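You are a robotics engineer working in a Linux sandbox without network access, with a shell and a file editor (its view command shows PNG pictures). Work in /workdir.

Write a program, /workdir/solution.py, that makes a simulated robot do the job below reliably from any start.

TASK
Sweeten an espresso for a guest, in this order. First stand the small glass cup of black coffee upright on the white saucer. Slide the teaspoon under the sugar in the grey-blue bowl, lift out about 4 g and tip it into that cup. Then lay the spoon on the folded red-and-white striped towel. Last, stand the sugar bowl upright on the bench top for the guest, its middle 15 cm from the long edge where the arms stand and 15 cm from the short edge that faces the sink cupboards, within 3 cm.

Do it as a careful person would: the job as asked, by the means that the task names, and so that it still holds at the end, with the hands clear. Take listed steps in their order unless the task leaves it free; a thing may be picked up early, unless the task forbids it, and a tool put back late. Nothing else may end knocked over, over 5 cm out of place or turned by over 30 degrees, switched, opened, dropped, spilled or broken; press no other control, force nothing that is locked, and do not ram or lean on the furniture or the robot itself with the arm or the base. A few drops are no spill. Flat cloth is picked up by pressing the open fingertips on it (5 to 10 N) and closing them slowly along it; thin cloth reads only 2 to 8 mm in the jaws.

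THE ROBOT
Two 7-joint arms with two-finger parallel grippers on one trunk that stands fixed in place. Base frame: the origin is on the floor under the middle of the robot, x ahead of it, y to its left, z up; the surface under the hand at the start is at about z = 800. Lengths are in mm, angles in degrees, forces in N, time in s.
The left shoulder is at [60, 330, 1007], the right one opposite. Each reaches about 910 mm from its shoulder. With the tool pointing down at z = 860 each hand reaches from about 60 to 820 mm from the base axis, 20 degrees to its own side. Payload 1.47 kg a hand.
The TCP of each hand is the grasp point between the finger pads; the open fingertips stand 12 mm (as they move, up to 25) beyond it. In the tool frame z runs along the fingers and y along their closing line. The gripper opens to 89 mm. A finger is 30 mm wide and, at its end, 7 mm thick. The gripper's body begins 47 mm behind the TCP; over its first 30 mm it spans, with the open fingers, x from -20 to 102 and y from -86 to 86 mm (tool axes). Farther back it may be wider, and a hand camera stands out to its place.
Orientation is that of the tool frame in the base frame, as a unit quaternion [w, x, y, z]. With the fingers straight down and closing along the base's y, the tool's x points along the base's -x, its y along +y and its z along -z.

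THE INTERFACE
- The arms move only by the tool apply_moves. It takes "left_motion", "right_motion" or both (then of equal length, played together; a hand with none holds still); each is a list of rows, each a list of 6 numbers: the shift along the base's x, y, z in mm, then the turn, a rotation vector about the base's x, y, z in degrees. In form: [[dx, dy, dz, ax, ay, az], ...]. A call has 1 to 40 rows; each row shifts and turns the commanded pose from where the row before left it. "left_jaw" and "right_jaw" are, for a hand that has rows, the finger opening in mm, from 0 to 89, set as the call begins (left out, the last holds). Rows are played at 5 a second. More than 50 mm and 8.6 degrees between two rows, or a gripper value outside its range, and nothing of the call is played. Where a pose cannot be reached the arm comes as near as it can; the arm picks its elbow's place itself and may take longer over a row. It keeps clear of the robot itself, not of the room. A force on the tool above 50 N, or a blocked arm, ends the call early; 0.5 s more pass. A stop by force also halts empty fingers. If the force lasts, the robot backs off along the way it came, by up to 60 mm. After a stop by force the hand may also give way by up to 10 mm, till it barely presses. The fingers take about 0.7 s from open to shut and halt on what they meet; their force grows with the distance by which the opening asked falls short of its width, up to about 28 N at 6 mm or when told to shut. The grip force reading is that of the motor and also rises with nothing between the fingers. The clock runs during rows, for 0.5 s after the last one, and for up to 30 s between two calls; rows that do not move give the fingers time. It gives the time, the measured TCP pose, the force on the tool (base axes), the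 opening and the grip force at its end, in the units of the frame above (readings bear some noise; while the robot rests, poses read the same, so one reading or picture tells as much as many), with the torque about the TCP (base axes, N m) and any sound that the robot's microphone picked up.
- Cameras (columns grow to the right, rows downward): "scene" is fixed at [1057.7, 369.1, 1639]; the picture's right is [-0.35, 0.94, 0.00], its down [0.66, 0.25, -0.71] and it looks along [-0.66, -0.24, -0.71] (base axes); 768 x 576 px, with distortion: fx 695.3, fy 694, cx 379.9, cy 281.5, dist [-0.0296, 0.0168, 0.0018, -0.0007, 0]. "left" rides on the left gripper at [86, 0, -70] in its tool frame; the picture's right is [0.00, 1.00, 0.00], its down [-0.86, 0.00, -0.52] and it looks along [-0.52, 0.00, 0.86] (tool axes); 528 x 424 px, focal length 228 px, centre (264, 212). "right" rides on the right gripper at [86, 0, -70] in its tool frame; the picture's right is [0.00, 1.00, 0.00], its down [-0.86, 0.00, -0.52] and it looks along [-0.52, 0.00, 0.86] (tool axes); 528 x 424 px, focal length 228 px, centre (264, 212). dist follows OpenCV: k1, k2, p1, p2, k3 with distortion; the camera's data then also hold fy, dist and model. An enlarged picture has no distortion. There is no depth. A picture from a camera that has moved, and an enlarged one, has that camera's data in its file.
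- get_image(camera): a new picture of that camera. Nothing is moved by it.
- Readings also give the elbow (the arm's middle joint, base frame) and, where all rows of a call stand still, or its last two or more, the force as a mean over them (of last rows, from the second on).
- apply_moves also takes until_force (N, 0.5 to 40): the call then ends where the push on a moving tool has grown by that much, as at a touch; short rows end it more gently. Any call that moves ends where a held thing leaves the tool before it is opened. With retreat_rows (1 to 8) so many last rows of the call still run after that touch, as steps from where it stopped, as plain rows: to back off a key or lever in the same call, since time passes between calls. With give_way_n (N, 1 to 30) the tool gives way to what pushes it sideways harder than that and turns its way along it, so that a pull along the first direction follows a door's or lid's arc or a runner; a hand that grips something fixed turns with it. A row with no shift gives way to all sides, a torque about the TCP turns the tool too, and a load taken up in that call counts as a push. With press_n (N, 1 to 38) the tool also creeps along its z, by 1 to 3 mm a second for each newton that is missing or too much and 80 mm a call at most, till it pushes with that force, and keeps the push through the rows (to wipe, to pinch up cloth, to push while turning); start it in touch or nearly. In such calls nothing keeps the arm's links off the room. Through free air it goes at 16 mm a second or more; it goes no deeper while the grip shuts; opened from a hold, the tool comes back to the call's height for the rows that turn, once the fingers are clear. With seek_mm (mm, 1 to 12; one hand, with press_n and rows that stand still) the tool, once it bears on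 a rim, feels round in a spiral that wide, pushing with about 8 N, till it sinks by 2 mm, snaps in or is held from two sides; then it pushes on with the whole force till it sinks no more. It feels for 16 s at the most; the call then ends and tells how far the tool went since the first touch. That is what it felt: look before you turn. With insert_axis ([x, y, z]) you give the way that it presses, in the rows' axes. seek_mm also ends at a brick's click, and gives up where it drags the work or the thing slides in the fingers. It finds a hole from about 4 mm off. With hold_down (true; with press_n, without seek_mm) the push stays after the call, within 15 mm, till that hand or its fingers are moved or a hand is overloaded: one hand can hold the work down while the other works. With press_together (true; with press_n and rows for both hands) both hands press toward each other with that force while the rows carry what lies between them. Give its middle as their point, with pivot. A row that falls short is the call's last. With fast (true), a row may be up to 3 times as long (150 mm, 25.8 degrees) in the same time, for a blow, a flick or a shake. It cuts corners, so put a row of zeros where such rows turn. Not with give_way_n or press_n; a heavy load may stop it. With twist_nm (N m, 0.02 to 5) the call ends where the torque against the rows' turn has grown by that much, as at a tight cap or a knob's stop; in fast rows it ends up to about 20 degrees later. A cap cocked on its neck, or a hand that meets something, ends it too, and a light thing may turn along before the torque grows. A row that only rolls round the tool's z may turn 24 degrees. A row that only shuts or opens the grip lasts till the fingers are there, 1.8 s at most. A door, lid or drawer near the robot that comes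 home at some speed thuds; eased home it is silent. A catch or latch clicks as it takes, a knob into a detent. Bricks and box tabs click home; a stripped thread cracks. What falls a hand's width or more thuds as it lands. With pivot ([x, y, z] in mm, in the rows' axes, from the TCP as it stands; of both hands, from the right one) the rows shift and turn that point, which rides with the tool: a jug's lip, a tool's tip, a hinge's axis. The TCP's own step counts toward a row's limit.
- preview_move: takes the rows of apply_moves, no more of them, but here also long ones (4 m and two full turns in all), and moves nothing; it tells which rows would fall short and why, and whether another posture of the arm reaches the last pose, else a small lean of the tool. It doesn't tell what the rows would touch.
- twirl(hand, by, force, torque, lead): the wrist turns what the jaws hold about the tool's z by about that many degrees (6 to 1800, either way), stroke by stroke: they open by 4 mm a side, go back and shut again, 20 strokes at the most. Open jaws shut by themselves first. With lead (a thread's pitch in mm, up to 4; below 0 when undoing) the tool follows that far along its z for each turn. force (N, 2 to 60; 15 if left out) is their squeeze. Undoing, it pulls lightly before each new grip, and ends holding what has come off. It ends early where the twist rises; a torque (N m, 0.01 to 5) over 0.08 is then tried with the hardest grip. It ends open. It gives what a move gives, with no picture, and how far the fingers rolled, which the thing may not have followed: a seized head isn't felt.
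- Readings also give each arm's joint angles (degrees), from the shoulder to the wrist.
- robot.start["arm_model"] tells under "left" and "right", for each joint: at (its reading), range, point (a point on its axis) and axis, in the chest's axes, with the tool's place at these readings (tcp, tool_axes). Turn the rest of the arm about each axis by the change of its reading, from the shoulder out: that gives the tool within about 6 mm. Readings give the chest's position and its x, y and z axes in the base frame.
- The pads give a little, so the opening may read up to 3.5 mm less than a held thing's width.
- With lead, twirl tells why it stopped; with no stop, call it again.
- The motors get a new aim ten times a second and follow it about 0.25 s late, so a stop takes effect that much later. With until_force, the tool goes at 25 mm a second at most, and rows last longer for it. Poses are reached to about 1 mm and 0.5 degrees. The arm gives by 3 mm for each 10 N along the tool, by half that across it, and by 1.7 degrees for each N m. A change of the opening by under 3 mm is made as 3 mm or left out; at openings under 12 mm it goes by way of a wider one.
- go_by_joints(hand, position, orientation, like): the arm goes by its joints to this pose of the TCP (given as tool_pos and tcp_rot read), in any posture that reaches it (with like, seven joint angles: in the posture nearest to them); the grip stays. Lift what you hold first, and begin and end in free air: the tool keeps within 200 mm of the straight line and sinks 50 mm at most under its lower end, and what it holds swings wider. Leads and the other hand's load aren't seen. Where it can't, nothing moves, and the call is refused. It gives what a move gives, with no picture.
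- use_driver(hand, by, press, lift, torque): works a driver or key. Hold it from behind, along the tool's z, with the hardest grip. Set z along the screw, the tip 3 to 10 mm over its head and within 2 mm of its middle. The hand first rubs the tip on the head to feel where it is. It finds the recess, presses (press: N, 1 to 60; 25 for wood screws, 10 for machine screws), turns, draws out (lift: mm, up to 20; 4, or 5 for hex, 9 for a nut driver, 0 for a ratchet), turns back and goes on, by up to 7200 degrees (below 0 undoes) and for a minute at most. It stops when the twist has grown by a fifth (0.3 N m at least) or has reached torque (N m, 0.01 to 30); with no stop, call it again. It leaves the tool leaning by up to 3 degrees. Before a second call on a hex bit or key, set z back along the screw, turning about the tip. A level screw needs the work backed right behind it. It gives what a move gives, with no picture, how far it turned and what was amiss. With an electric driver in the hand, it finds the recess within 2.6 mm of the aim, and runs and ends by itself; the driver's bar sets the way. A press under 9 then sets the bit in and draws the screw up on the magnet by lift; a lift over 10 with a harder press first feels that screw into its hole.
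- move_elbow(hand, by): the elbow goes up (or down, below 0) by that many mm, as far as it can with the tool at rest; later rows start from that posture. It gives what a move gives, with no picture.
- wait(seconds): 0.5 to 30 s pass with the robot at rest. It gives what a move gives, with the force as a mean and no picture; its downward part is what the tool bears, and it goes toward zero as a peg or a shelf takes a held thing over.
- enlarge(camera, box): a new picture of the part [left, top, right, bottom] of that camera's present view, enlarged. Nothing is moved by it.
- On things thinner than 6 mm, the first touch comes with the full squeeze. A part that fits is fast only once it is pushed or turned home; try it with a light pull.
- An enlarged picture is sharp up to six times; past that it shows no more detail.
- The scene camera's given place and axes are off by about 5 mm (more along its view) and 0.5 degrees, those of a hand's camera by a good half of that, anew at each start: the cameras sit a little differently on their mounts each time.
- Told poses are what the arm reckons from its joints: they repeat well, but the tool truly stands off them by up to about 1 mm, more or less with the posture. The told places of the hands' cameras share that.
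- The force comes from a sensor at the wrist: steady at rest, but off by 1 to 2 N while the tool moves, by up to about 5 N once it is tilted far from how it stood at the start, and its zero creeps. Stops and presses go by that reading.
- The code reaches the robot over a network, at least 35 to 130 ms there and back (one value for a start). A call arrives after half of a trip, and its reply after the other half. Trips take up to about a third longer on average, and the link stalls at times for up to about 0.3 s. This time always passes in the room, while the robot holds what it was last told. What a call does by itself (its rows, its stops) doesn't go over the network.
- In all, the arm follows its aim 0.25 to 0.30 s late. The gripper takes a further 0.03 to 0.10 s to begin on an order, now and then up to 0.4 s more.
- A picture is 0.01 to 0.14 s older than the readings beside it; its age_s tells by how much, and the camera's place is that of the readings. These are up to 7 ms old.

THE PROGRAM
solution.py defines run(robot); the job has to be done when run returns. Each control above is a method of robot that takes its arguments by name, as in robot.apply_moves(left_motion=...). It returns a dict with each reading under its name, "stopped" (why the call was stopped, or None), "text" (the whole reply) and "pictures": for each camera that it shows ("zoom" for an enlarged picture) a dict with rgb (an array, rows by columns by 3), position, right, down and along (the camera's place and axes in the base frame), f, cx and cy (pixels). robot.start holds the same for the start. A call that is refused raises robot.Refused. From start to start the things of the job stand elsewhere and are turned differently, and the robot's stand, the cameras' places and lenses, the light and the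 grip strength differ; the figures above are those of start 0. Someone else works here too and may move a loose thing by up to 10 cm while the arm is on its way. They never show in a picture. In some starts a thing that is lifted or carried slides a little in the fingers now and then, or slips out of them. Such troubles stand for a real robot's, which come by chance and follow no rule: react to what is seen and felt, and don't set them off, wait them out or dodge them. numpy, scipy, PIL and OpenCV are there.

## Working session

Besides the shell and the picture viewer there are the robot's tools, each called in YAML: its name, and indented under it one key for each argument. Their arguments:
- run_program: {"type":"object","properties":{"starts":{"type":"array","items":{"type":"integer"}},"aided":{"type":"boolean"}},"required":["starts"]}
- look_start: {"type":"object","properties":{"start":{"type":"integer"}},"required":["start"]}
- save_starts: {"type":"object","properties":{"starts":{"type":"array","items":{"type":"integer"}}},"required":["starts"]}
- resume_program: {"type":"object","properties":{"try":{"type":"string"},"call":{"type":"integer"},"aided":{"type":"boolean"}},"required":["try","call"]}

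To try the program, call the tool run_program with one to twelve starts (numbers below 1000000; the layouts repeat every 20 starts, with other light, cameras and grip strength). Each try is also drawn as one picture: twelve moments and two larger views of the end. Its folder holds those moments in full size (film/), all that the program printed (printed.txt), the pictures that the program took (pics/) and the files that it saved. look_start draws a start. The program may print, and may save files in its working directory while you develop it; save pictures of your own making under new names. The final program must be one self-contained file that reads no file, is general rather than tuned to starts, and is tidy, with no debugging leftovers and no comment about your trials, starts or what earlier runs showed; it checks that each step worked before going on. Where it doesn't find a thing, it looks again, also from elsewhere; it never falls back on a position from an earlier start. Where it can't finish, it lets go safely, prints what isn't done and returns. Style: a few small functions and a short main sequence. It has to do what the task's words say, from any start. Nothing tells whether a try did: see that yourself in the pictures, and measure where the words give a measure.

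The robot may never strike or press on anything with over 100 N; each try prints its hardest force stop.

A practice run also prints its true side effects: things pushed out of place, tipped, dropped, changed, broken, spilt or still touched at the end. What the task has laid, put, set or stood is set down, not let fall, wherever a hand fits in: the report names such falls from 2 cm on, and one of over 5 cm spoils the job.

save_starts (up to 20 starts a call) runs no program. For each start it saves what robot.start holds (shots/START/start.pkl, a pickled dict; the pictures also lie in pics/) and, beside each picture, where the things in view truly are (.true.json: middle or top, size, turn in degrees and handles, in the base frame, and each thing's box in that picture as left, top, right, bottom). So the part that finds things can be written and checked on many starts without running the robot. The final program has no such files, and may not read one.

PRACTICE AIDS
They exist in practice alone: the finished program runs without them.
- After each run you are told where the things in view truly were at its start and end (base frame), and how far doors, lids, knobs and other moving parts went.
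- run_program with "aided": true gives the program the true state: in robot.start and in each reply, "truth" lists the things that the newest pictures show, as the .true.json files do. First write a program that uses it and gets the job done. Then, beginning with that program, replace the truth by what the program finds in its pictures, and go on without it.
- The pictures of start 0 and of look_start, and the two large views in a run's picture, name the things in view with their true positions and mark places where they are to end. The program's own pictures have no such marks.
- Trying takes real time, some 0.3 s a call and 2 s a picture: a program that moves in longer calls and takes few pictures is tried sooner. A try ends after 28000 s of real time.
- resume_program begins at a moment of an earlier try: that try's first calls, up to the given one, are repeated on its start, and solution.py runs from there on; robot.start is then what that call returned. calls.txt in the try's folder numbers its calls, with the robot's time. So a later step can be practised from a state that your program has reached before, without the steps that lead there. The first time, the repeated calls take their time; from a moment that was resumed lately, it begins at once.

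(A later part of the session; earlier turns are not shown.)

```bash
cd /workdir; ls; ls runs/010_start9 runs/010_start9/pics | head -80; cat runs/010_start9/log.txt; cat tools/core.py
```

```text
exp
pics
runs
shots
solution.py
start0
tools
view
runs/010_start9:
calls.txt
film
film.png
log.txt
pics
printed.txt
solution.py

runs/010_start9/pics:
000_left.json
000_left.png
000_right.json
000_right.png
000_scene.json
000_scene.png
031_left.json
031_left.png
032_zoom.json
032_zoom.png
037_left.json
037_left.png
038_zoom.json
038_zoom.png
040_left.json
040_left.png
041_zoom.json
041_zoom.png
045_left.json
045_left.png
046_zoom.json
046_zoom.png
049_left.json
049_left.png
050_zoom.json
050_zoom.png
052_left.json
052_left.png
053_zoom.json
053_zoom.png
055_left.json
055_left.png
056_zoom.json
056_zoom.png
059_left.json
059_left.png
060_zoom.json
060_zoom.png
062_left.json
062_left.png
063_zoom.json
063_zoom.png
067_left.json
067_left.png
068_zoom.json
068_zoom.png
072_left.json
072_left.png
073_zoom.json
073_zoom.png
075_left.json
075_left.png
076_zoom.json
076_zoom.png
080_left.json
080_left.png
081_zoom.json
081_zoom.png
091_left.json
091_left.png
092_zoom.json
092_zoom.png
096_left.json
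096_left.png
097_zoom.json
097_zoom.png
099_left.json
099_left.png
100_zoom.json
100_zoom.png
moved
  meet 32.4 [ 0.6  0.  17.7] yaw 2 pitch 24.8 roll 16 w 6.8 
  given 38.6 [26.8  0.2 54.5] yaw 1 pitch 25.5 roll 12 w 8.8 
  lifted 42.5 [26.6  0.4 54. ] yaw 1 pitch 25.5 roll 12 w 8.8 
  out 55.6 [26.8  0.6 54. ] yaw 1 pitch 2.8 roll 13 w 8.8 
out 55.6 l [400.4  52.1 920.3] err [ 0. -0. -0. -0.  0.  0.] F [0.8, -4.7, -3.6] w 8.8 [  47   -3  -33  147   87   63 -141] 
settled 59.0 l [399.5  57.7 946.2] err [-0. -1.  0.  0. -0. -0.] F [0.8, -5.2, -3.4] w 8.8 [  50   -9  -37  148   82   60 -136] 
down 65.8 l [ 329.6 -230.5  886.3] err [-0.  1.  0. -0. -0. -0.] F [0.4, -1.4, -1.3] w 8.8 [ 84  22 -22 112  48  28 -64] 
  poured 77.5 [26.5  1.  54.7] yaw 1 pitch 60.6 roll 9 w 8.8 
  out 87.3 [26.7  0.4 54.5] yaw 0 pitch 2.4 roll 13 w 8.8 
out 87.3 l [399.5  51.6 920.9] err [-0. -1.  0.  0.  0. -0.] F [1.0, -4.7, -3.8] w 8.8 [ 104  -62  -87  154   20   14 -100] 
settled 90.7 l [399.8  58.1 945.6] err [-0. -0. -0.  0.  0. -0.] F [0.6, -4.8, -3.8] w 8.8 [100 -61 -82 154  19  17 -96] 
down 98.2 l [ 386.6 -230.6  886.4] err [ 1.  1.  0. -0. -0. -0.] F [0.7, -1.7, -1.7] w 8.8 [175 -70 -97 101 -74  51   4] 
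  poured 105.7 [26.3  0.4 54.3] yaw 1 pitch 59.0 roll 20 w 8.8 
  out 116.9 [26.9  0.7 54.3] yaw 0 pitch 2.8 roll 13 w 8.8 
out 116.9 l [399.8  51.4 921.7] err [-0. -1.  0.  0.  0. -0.] F [0.8, -4.6, -3.6] w 8.8 [ 102 -100  -98  149  -67   33  -38] 
settled 120.3 l [400.1  58.3 945.6] err [ 0. -0. -0.  0.  0. -0.] F [0.7, -4.8, -3.7] w 8.8 [101 -88 -94 151 -49  26 -47] 
down 126.8 l [ 440.2 -229.1  887.1] err [0. 0. 0. 0. 0. 0.] F [-0.1, -1.8, -1.7] w 8.8 [175 -81 -90  93 -80  60  -2] 
  poured 138.3 [26.9  1.  54.1] yaw 2 pitch 49.5 roll 22 w 8.8 
  out 148.6 [26.6  0.9 54.5] yaw 0 pitch 2.8 roll 13 w 8.8 
out 148.6 l [400.   51.5 920.8] err [ 0. -1. -0.  0. -0. -0.] F [0.7, -4.9, -3.6] w 8.8 [102 -99 -98 149 -66  31 -39] 
settled 152.2 l [400.6  58.5 945.4] err [ 0. -0. -0. -0.  0. -0.] F [0.7, -4.9, -3.7] w 8.8 [101 -90 -94 151 -53  27 -45] 
down 158.9 l [ 495.7 -225.5  890.5] err [0. 0. 0. 0. 0. 0.] F [0.3, -2.0, -1.6] w 8.8 [175 -82 -92  86 -76  55 -10] 
  poured 166.6 [27.1  1.1 54.2] yaw 0 pitch 38.9 roll 17 w 8.8 
  out 176.7 [26.2  0.9 54.1] yaw 0 pitch 2.8 roll 13 w 8.8 
out 176.7 l [399.   52.  920.9] err [-1. -0.  0. -0. -0. -0.] F [0.6, -5.0, -4.1] w 8.8 [ 101 -100  -98  149  -67   32  -39] 
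settled 180.2 l [399.4  58.4 946.1] err [-0. -0.  0. -0. -0. -0.] F [0.6, -4.8, -3.8] w 8.8 [101 -87 -94 152 -49  25 -47] 
down 186.8 l [ 550.3 -221.   902.7] err [0. 0. 0. 0. 0. 0.] F [0.4, -2.3, -1.6] w 8.8 [175 -83 -93  79 -69  50 -21] 
  poured 197.7 [27.   0.2 54.5] yaw 1 pitch 35.1 roll 0 w 8.8 
import cv2
import numpy as np
from scipy.spatial.transform import Rotation

BENCH = 800.0
SHOULDER = {"left": np.array([60.0, 330.0]), "right": np.array([60.0, -330.0])}


class Trouble(Exception):
    """A step that could not be completed."""


def shift(x=0.0, y=0.0, z=0.0):
    pose = np.eye(4)
    pose[:3, 3] = x, y, z
    return pose


def turn(axis, degrees):
    pose = np.eye(4)
    pose[:3, :3] = Rotation.from_euler(axis, degrees, degrees=True).as_matrix()
    return pose


def place(xy, z, heading=0.0, pitch=0.0):
    """A frame at (xy, z) whose x axis has this heading and dips by pitch."""
    return shift(xy[0], xy[1], z) @ turn("z", heading) @ turn("y", pitch)


def tool(lean=0.0):
    """Fingers down, camera ahead, the hand leaning back by so many degrees."""
    return turn("y", -lean) @ turn("x", 180)


def apply(pose, points):
    return np.asarray(points, float) @ pose[:3, :3].T + pose[:3, 3]


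def wrap(degrees):
    return (degrees + 180) % 360 - 180


def bearing(vector):
    return np.degrees(np.arctan2(vector[1], vector[0]))


def unit(heading):
    return np.array([np.cos(np.radians(heading)), np.sin(np.radians(heading))])


def heading_of(pose):
    """Heading of a tool pose: where its camera side faces, from its closing line."""
    return wrap(bearing(pose[:2, 1]) + 90)


def difference(start, end):
    spin = Rotation.from_matrix(end[:3, :3] @ start[:3, :3].T).as_rotvec(degrees=True)
    return np.r_[end[:3, 3] - start[:3, 3], spin]


def advance(pose, step):
    out = pose.copy()
    out[:3, 3] += step[:3]
    out[:3, :3] = Rotation.from_rotvec(step[3:], degrees=True).as_matrix() @ pose[:3, :3]
    return out


class Arm:
    def __init__(self, robot, side, readings):
        self.robot, self.side, self.readings = robot, side, readings
        self.aim = self.pose

    def read(self, name):
        return self.readings[f"{self.side}_{name}"]

    @property
    def pose(self):
        w, x, y, z = self.read("tcp_rot")
        pose = shift(*self.read("tool_pos"))
        pose[:3, :3] = Rotation.from_quat([x, y, z, w]).as_matrix()
        return pose

    def play(self, rows, jaw=None, **options):
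        """Plays rows; returns why they were stopped, or None."""
        if jaw is not None:
            options[f"{self.side}_jaw"] = float(jaw)
        for first in range(0, len(rows), 40):
            options[f"{self.side}_motion"] = np.asarray(rows[first:first + 40], float).tolist()
            reply = self.robot.apply_moves(**options)
            self.readings.update(reply)
            if reply["stopped"]:
                return reply["stopped"]
        return None

    def move(self, *poses, speed=200.0, spin=40.0, rest=0, **options):
        """Goes through the poses at mm/s and degrees/s; returns why it stopped, or None."""
        rows, at = [], self.aim
        for pose in poses:
            step = difference(at, pose)
            seconds = max(np.linalg.norm(step[:3]) / speed, np.linalg.norm(step[3:]) / spin)
            count = max(1, int(np.ceil(5 * seconds - 0.05)))
            rows += [step / count] * count
            at = pose
        stopped = self.play(rows + [np.zeros(6)] * rest, **options)
        error = difference(at, self.pose)
        near = np.linalg.norm(error[:3]) < 2.5 and np.linalg.norm(error[3:]) < 1.5
        self.aim = advance(at, 0.4 * error) if near and not stopped else self.pose
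        return stopped

    def grip(self, opening):
        self.play([np.zeros(6)] * 2, jaw=opening)
        return self.read("width")

    def swing(self, goal, **options):
        """Goes to a pose far off, turning the way round that the wrist's last joint allows."""
        start, shoulder = self.aim, SHOULDER[self.side]
        reach = [bearing(pose[:2, 3] - shoulder) for pose in (start, goal)]
        joint = self.read("joint angles")[6] * (1 if self.side == "left" else -1)
        wound = joint + wrap(heading_of(start) - reach[0] - joint)
        sweep = wrap(heading_of(goal) - reach[1]) + reach[1] - wound - reach[0]
        rest = difference(start, turn("z", -sweep) @ goal)
        way = []
        for part in np.linspace(0, 1, int(abs(sweep) / 30) + 2)[1:]:
            pose = turn("z", sweep * part) @ advance(start, rest * part)
            pose[:3, 3] = start[:3, 3] + part * (goal[:3, 3] - start[:3, 3])
            way.append(pose)
        return self.move(*way, **options)

    def picture(self):
        return self.robot.get_image(camera=self.side)["pictures"][self.side]


def project(picture, points):
    """Pixel places of base-frame points."""
    ray = np.asarray(points, float) - picture["position"]
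    depth = np.maximum(ray @ picture["along"], 1.0)
    x, y = ray @ picture["right"] / depth, ray @ picture["down"] / depth
    if picture.get("dist") is not None:
        k1, k2, p1, p2, k3 = picture["dist"]
        r = np.minimum(x * x + y * y, 1.5)
        gain = 1 + r * (k1 + r * (k2 + r * k3))
        x, y = x * gain + 2 * p1 * x * y + p2 * (r + 2 * x * x), y * gain + p1 * (r + 2 * y * y) + 2 * p2 * x * y
    return np.stack([picture["cx"] + picture["f"] * x, picture["cy"] + picture.get("fy", picture["f"]) * y], -1)


def enlarge(robot, camera, picture, point, radius):
    """A close-up of what lies within radius of a point in the camera's present view."""
    size = np.array(picture["rgb"].shape[1::-1], float)
    half = picture["f"] * radius / max((np.asarray(point) - picture["position"]) @ picture["along"], 1.0)
    half = np.minimum(max(half / size[1], 1 / 12), 0.5) * size
    middle = np.clip(project(picture, point), half, size - half)
    box = np.r_[middle - half, middle + half]
    return robot.enlarge(camera=camera, box=[int(round(v)) for v in box])["pictures"]["zoom"]
```

```bash
cd /workdir; cat exp/dbg.py exp/hcommon.py exp/h2.py tools/mk.sh tools/m.py tools/mont.py tools/ana.py
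```

```text
import builtins, time, pickle
_f = open('log.txt', 'w')
def print(*a): builtins.print(*a, file=_f, flush=True)
np.set_printoptions(precision=1, suppress=True, linewidth=200)
ALL = {}
def T(rd):
    t = rd.get('truth')
    if t is not None:
        t = t['things'] if isinstance(t, dict) else t
        ALL.update({x['name']: x for x in t})
    return ALL
def show(a, tag):
    p = a.pose
    print(tag, a.readings['t'], a.side[0], p[:3, 3], 'err', difference(a.aim, p).round(0), 'F', a.read('force'), 'w', a.read('width'), np.round(a.read('joint angles')).astype(int), a.readings['stopped'] and a.readings['stopped'][:90] or '')
def spoon_true(rd):
    t = T(rd)['teaspoon']; dz = t['foot_top_z'][1] - t['foot_top_z'][0]; tilt = t['tilt']
    ps = np.linspace(0, min(tilt + .5, 89), 200)
    roll = np.degrees(np.arccos(np.clip(np.cos(np.radians(tilt)) / np.cos(np.radians(ps)), -1, 1)))
    e = 140 * np.sin(np.radians(ps)) + np.cos(np.radians(ps)) * (29 * np.sin(np.radians(roll)) + 14 * np.abs(np.cos(np.radians(roll))))
    k = np.argmin(np.abs(e - dz))
    return t['centre'], t['yaw'], round(ps[k], 1), round(roll[k]), tilt
def inhand(a, tag):
    c, yaw, pitch, roll, tilt = spoon_true(a.readings); p = a.pose
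    print(' ', tag, a.readings['t'], apply(np.linalg.inv(p), c), 'yaw', round(wrap(yaw - heading_of(p))), 'pitch', pitch, 'roll', roll, 'w', a.read('width'), a.readings['stopped'] and a.readings['stopped'][:70] or '')
R_GRIP = shift(0, 0, 25.5) @ tool()
L_GRIP = shift(-52, 0, 1.5) @ tool(65) @ shift(0, 0, -10)
TIP = shift(-70, 0, -10)
def handover(robot, rd, L, R):
    bowl = np.array(T(rd)['sugar bowl']['centre']); goal = bowl[:2] + [30, -230]
    def sp():
        t = T(rd)['teaspoon']; return place(t['centre'], BENCH, t['yaw'])
    for attempt in range(4):
        R.swing(shift(z=120) @ sp() @ R_GRIP, jaw=18)
        for z in (50, 20, 5):
            s = sp(); R.swing(shift(z=z) @ s @ R_GRIP)
        if np.abs(sp() - s).max() > 3: print('moved'); R.move(shift(z=100) @ R.aim); continue
        R.move(shift(z=-5) @ s @ R_GRIP, speed=10, until_force=3); R.move(shift(z=0.5) @ R.aim)
        if R.grip(0) < 3: continue
        R.move(shift(z=30) @ R.aim, speed=60)
        meet = place(goal, 860, -90, 25)
        L.swing(shift(0, 60, 130) @ meet @ L_GRIP, jaw=24)
        R.swing(place(goal, 850, -90, 0) @ R_GRIP, speed=100); R.move(meet @ R_GRIP); inhand(R, 'meet')
        L.move(meet @ L_GRIP @ shift(z=-60)); L.move(meet @ L_GRIP, speed=40)
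        L.grip(0); R.grip(24); inhand(L, 'given')
        R.move(R.aim @ shift(z=-40), shift(0, -100, 100) @ R.aim @ shift(z=-40))
        L.move(place(goal, 950, -90, 25) @ L_GRIP, speed=60); inhand(L, 'lifted')
        if L.read('width') > 3: return
        L.move(shift(0, 150, 100) @ L.aim)
def run(robot):
    rd = dict(robot.start); L, R = Arm(robot, 'left', rd), Arm(robot, 'right', rd)
    handover(robot, rd, L, R)
    R.move(place([330, -520], 1050, -90) @ tool())
    bowl = np.array(T(rd)['sugar bowl']['centre'])
    at = lambda s, z, p: place(bowl, 912, -90) @ place([s, 0], z, 0, p) @ TIP @ L_GRIP
    def photo():
        c = L.picture(); return enlarge(robot, 'left', c, apply(L.pose @ np.linalg.inv(L_GRIP), [47, 0, 10]), 22)
    for k, dz in enumerate((0, 4, -2.5, 7, 0)):
        L.move(at(-10, 40, 45)); photo()
        L.move(at(-10, -15, 50), at(0, -31, 50), speed=60)
        L.move(at(12, -46 + dz, 50), at(22, -47 + dz, 45), at(30, -46 + dz, 40), at(35, -38 + dz / 2, 34), at(37, -25, 24), at(37, -10, 13), at(28, 20, -3), speed=20, spin=15)
        inhand(L, 'out'); show(L, 'out'); photo()
        L.move(at(22, 42, -3), at(22, 48, -20), at(22, 45, -3), speed=40, spin=20); show(L, 'settled'); photo()
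        x = bowl[0] - 70 + 55 * k
        to = lambda y, z, p: place([x, y], z, -90, p) @ TIP @ L_GRIP
        L.move(to(bowl[1] - 290, 957, 0), speed=80); L.move(to(bowl[1] - 290, 830, 30), to(bowl[1] - 290, 812, 36), speed=80, spin=25); show(L, 'down'); photo()
        for j, p in enumerate((46, 56, 66, 76, 86)):
            L.move(to(bowl[1] - 290 + 30 * (j + 1), 812, p), speed=20, spin=15)
            if k in (0, 2): photo()
        L.move(to(bowl[1] - 140, 960, 60)); inhand(L, 'poured')
    L.move(shift(0, 300, 100) @ at(-10, 40, 45))
    for k in range(5):
        x = bowl[0] - 70 + 55 * k
        R.swing(place([x, bowl[1] - 215], 1040, 0) @ tool(31) @ shift(-86, 0, 70)); c = R.picture()
        enlarge(robot, 'right', c, [x, bowl[1] - 215, 800], 75)
#!/bin/bash
cat /workdir/tools/core.py /workdir/exp/dbg.py "$@" > /workdir/solution.py
import sys, glob, cv2
sys.path.insert(0,'/workdir/tools')
from mont import mont
# usage: m.py name cols scale files...
name,cols,sc=sys.argv[1],int(sys.argv[2]),float(sys.argv[3])
ims=[]
for f in sys.argv[4:]:
    im=cv2.imread(f)[...,::-1].copy(); im=cv2.resize(im,None,fx=sc,fy=sc,interpolation=cv2.INTER_AREA if sc<1 else cv2.INTER_CUBIC)
    cv2.putText(im,'/'.join(f.split('/')[-3:]).replace('/pics','').replace('.png',''),(3,12),0,0.4,(255,255,0),1); ims.append(im)
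mont(ims,cols,name)
import pickle, numpy as np, cv2, json, sys
def load(i): return pickle.load(open(f'/workdir/shots/{i}/start.pkl','rb'))
def truth(i):
    T={}
    for c in ('scene','right','left'):
        for t in json.load(open(f'/workdir/shots/{i}/pics/000_{c}.true.json'))['things']:
            T.setdefault(t['name'],t)
    return T
def mont(ims,cols,name):
    h=max(i.shape[0] for i in ims); w=max(i.shape[1] for i in ims)
    rows=(len(ims)+cols-1)//cols
    M=np.zeros((rows*h,cols*w,3),np.uint8)
    for k,im in enumerate(ims):
        if im.ndim==2: im=np.dstack([im]*3)
        M[k//cols*h:k//cols*h+im.shape[0],k%cols*w:k%cols*w+im.shape[1]]=im
    cv2.imwrite(f'/workdir/view/{name}.png',M[...,::-1])
if __name__=='__main__':
    for b in range(0,20,4):
        mont([load(i)['pictures']['scene']['rgb'] for i in range(b,b+4)],2,f'scene{b}')
    for i in range(20):
        T=truth(i); s=load(i)
        print(i,s['left_tool_pos'],s['right_tool_pos'],s['left_tcp_rot'],s['right_tcp_rot'],s['pictures']['scene']['position'], s['chest position'])
        for n in ['small glass cup','saucer','teaspoon','sugar bowl','folded tea towel','sugar box','coffee bench front']:
            t=T.get(n)
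            if t: print('   ',n,t.get('centre',t.get('top')),t['size'],t['yaw'],t.get('foot_top_z'),t.get('handles',''))
import sys, json, glob
sys.path.insert(0,'/workdir/tools')
from base import *
from mont import mont, load, truth
def cam(path):
    c=json.load(open(path.replace('.png','.json')))
    for k in ('position','right','down','along'): c[k]=np.array(c[k])
    c['rgb']=cv2.imread(path)[...,::-1].copy(); return c
def rect(c,o,a,b,ra,rb,s=6,grid=10):
    A,B=np.meshgrid(np.arange(ra[0],ra[1],1/s),np.arange(rb[1],rb[0],-1/s))
    P=np.array(o)+A[...,None]*np.array(a)+B[...,None]*np.array(b)
    uv=project(c,P).astype(np.float32)
    im=cv2.remap(c['rgb'],uv[...,0],uv[...,1],cv2.INTER_CUBIC)
    if grid:
        g=im.copy()
        for x in range(int(np.ceil(ra[0]/grid))*grid,ra[1],grid):
            X=int((x-ra[0])*s); cv2.line(g,(X,0),(X,im.shape[0]),(0,255,0),1); cv2.putText(im,str(x),(X+1,10),0,0.35,(255,255,0),1)
        for y in range(int(np.ceil(rb[0]/grid))*grid,rb[1],grid):
            Y=int((rb[1]-y)*s); cv2.line(g,(0,Y),(im.shape[1],Y),(0,255,0),1); cv2.putText(im,str(y),(0,Y-1),0,0.35,(255,255,0),1)
        im=cv2.addWeighted(im,0.75,g,0.25,0)
    return im
```

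```bash
cd /workdir; cat runs/010_start9/printed.txt | tail -30; tail -30 runs/010_start9/calls.txt | cut -c1-200; python tools/m.py z1 4 0.6 runs/010_start9/pics/*zoom.png
```

```text
130 176.9 s enlarge
131 180.2 s apply_moves
132 180.2 s get_image
133 180.3 s enlarge
134 185.0 s apply_moves
135 186.8 s apply_moves
136 186.9 s get_image
137 187.0 s enlarge
138 189.3 s apply_moves
139 191.9 s apply_moves
140 195.2 s apply_moves
141 196.0 s apply_moves
142 196.8 s apply_moves
143 197.7 s apply_moves
144 201.5 s apply_moves
145 204.7 s apply_moves
146 204.8 s get_image
147 204.9 s enlarge
148 205.9 s apply_moves
149 206.0 s get_image
150 206.1 s enlarge
151 207.2 s apply_moves
152 207.2 s get_image
153 207.3 s enlarge
154 208.5 s apply_moves
155 208.6 s get_image
156 208.7 s enlarge
157 209.7 s apply_moves
158 209.8 s get_image
159 209.9 s enlarge
```

View /workdir/view/z1.png

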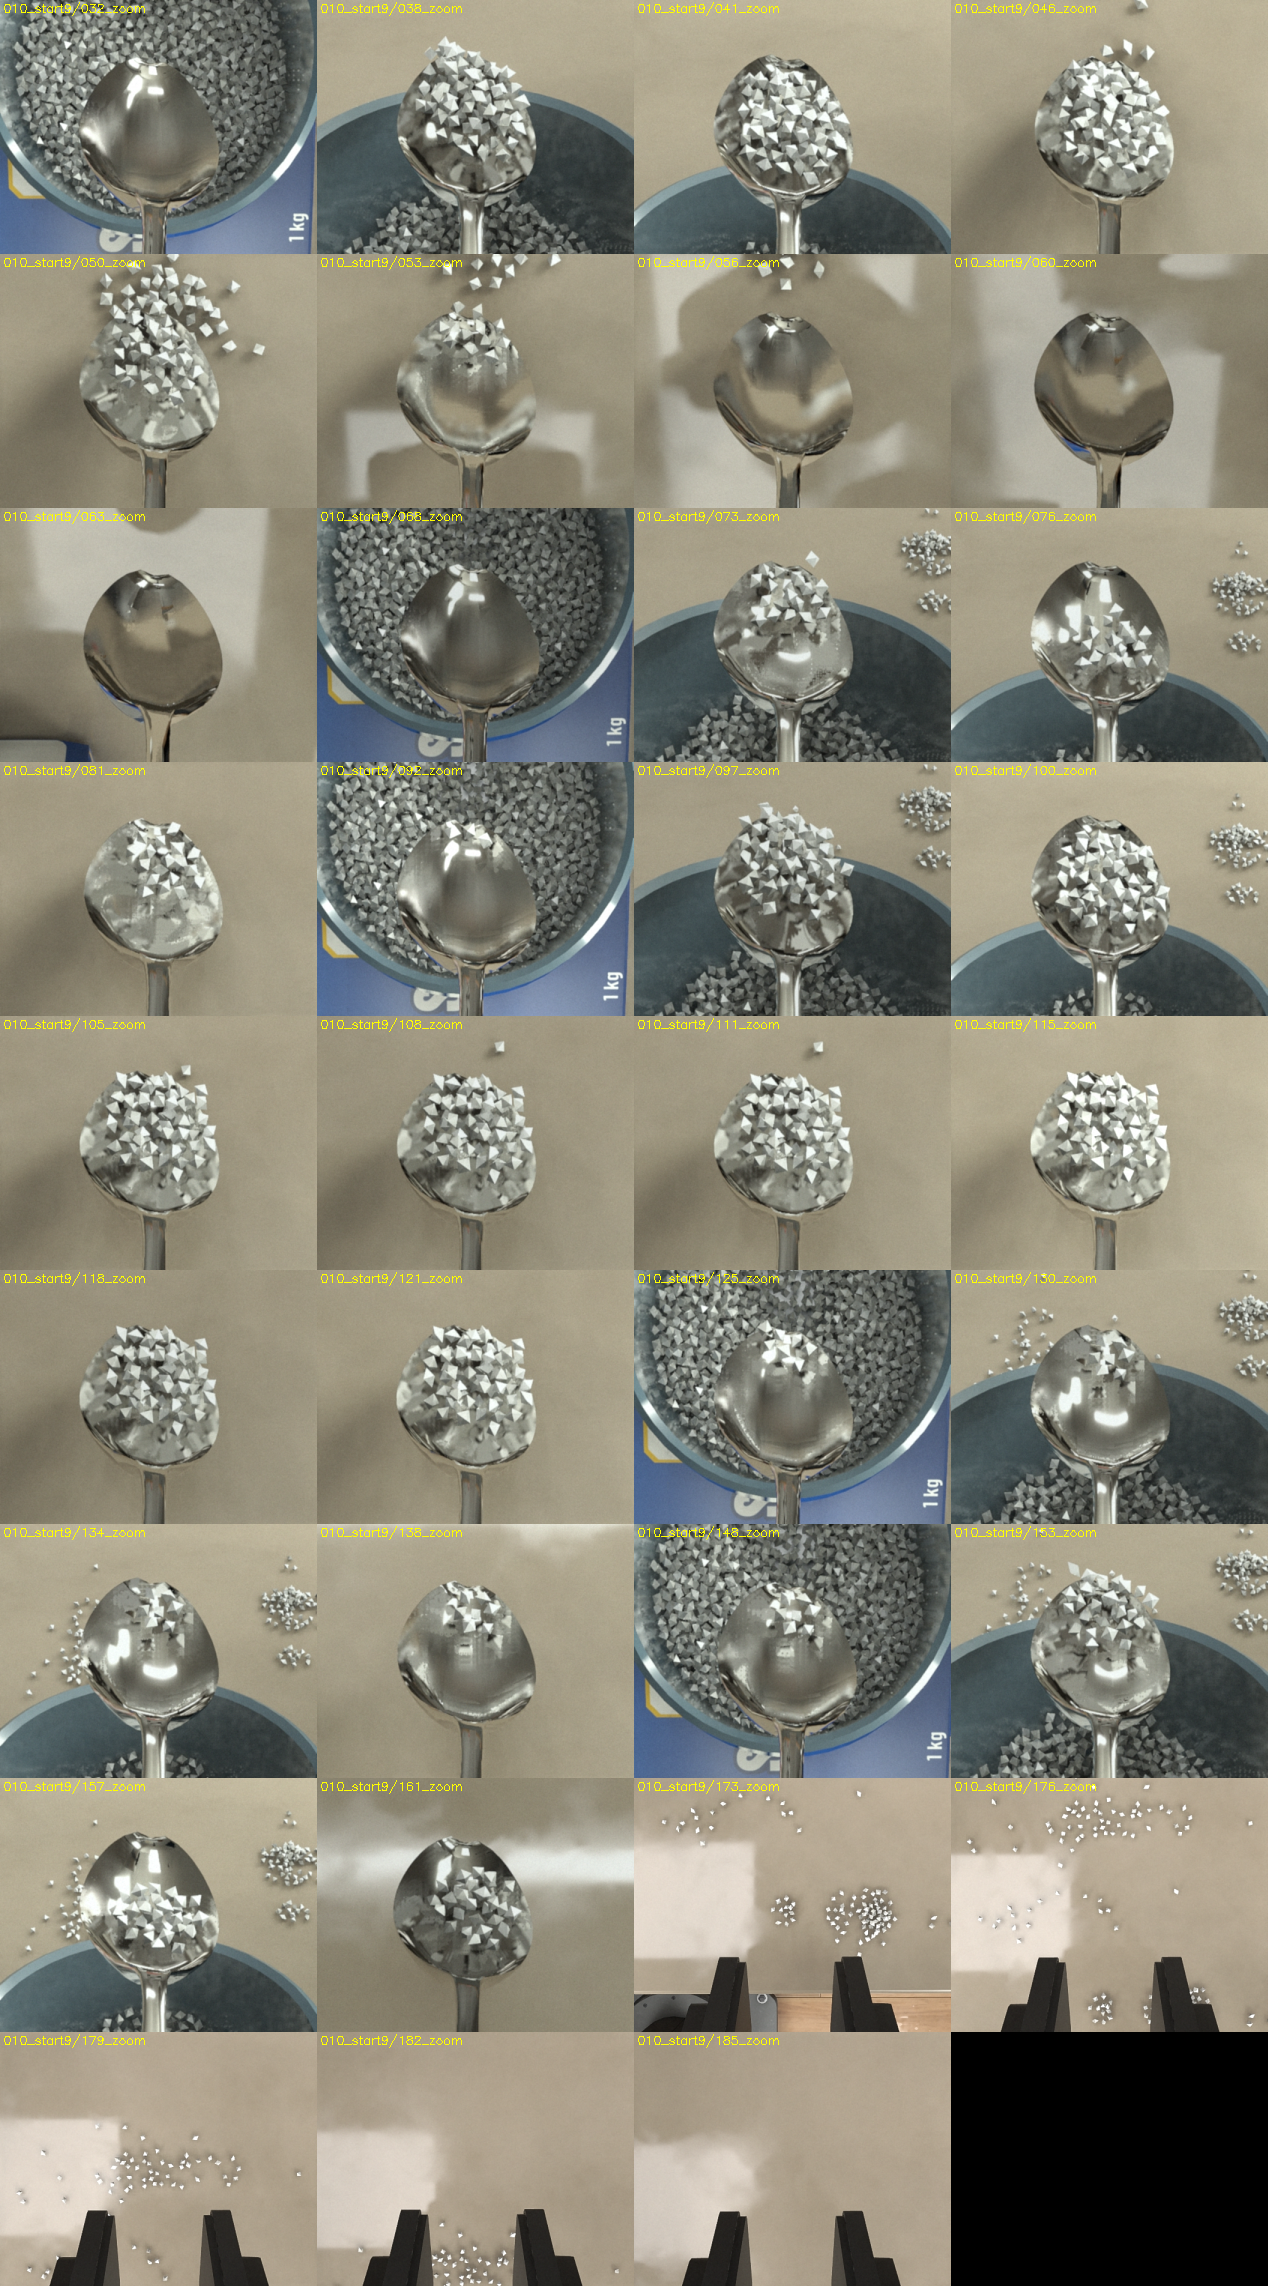

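View /workdir/runs/010_start9/film.png

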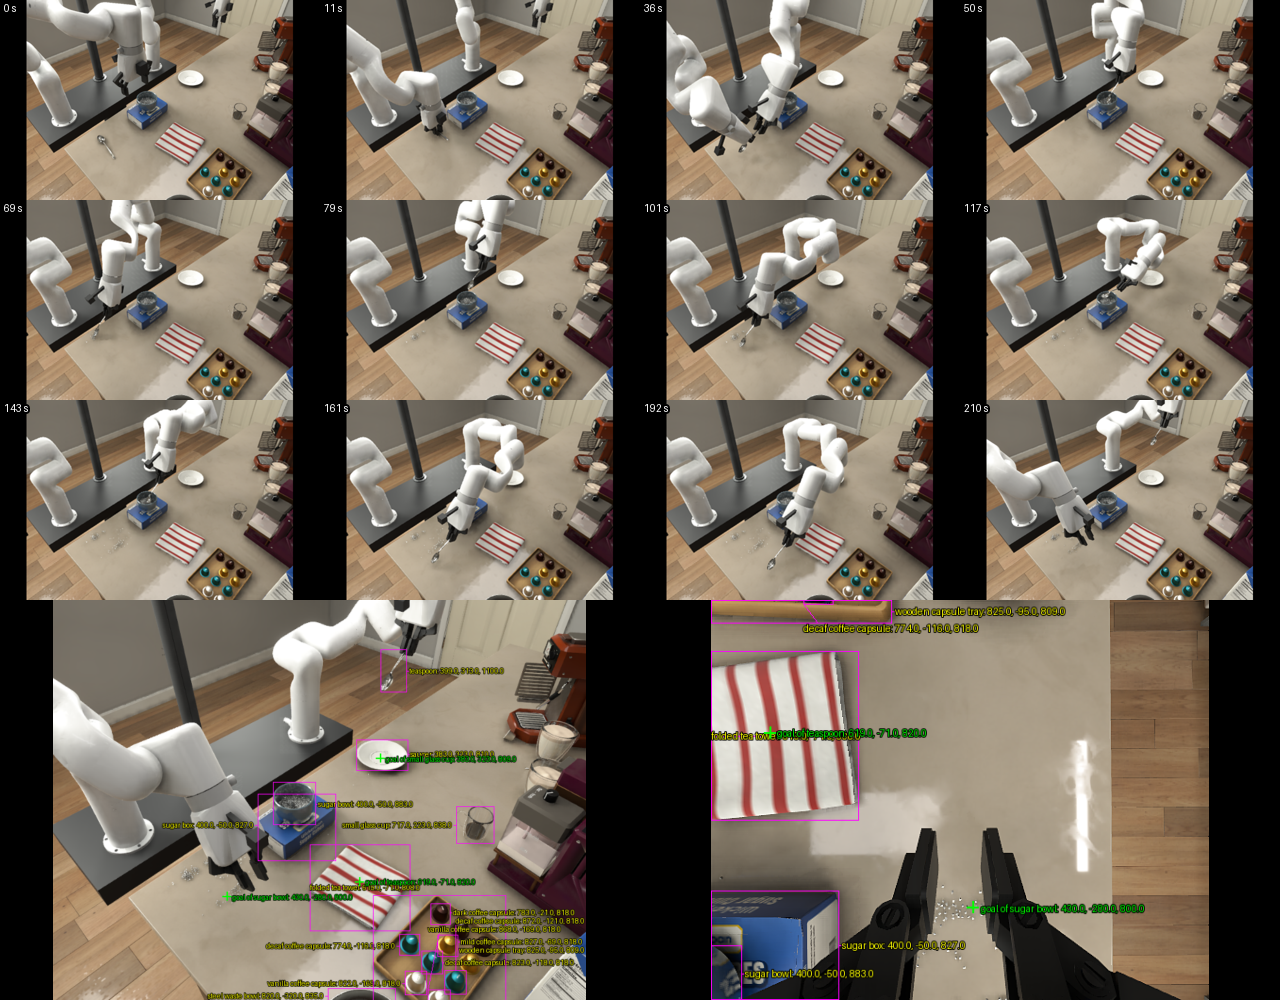

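```bash
cd /workdir; python tools/m.py z2 2 1.5 runs/010_start9/pics/{173,176,179,182}_zoom.png; python tools/m.py z3 3 1.0 runs/010_start9/pics/{038,041,046,097,100,157}_zoom.png; grep -v "apply_moves\|get_image\|enlarge" runs/010_start9/printed.txt | tail -20
```

```text
(no output)
```

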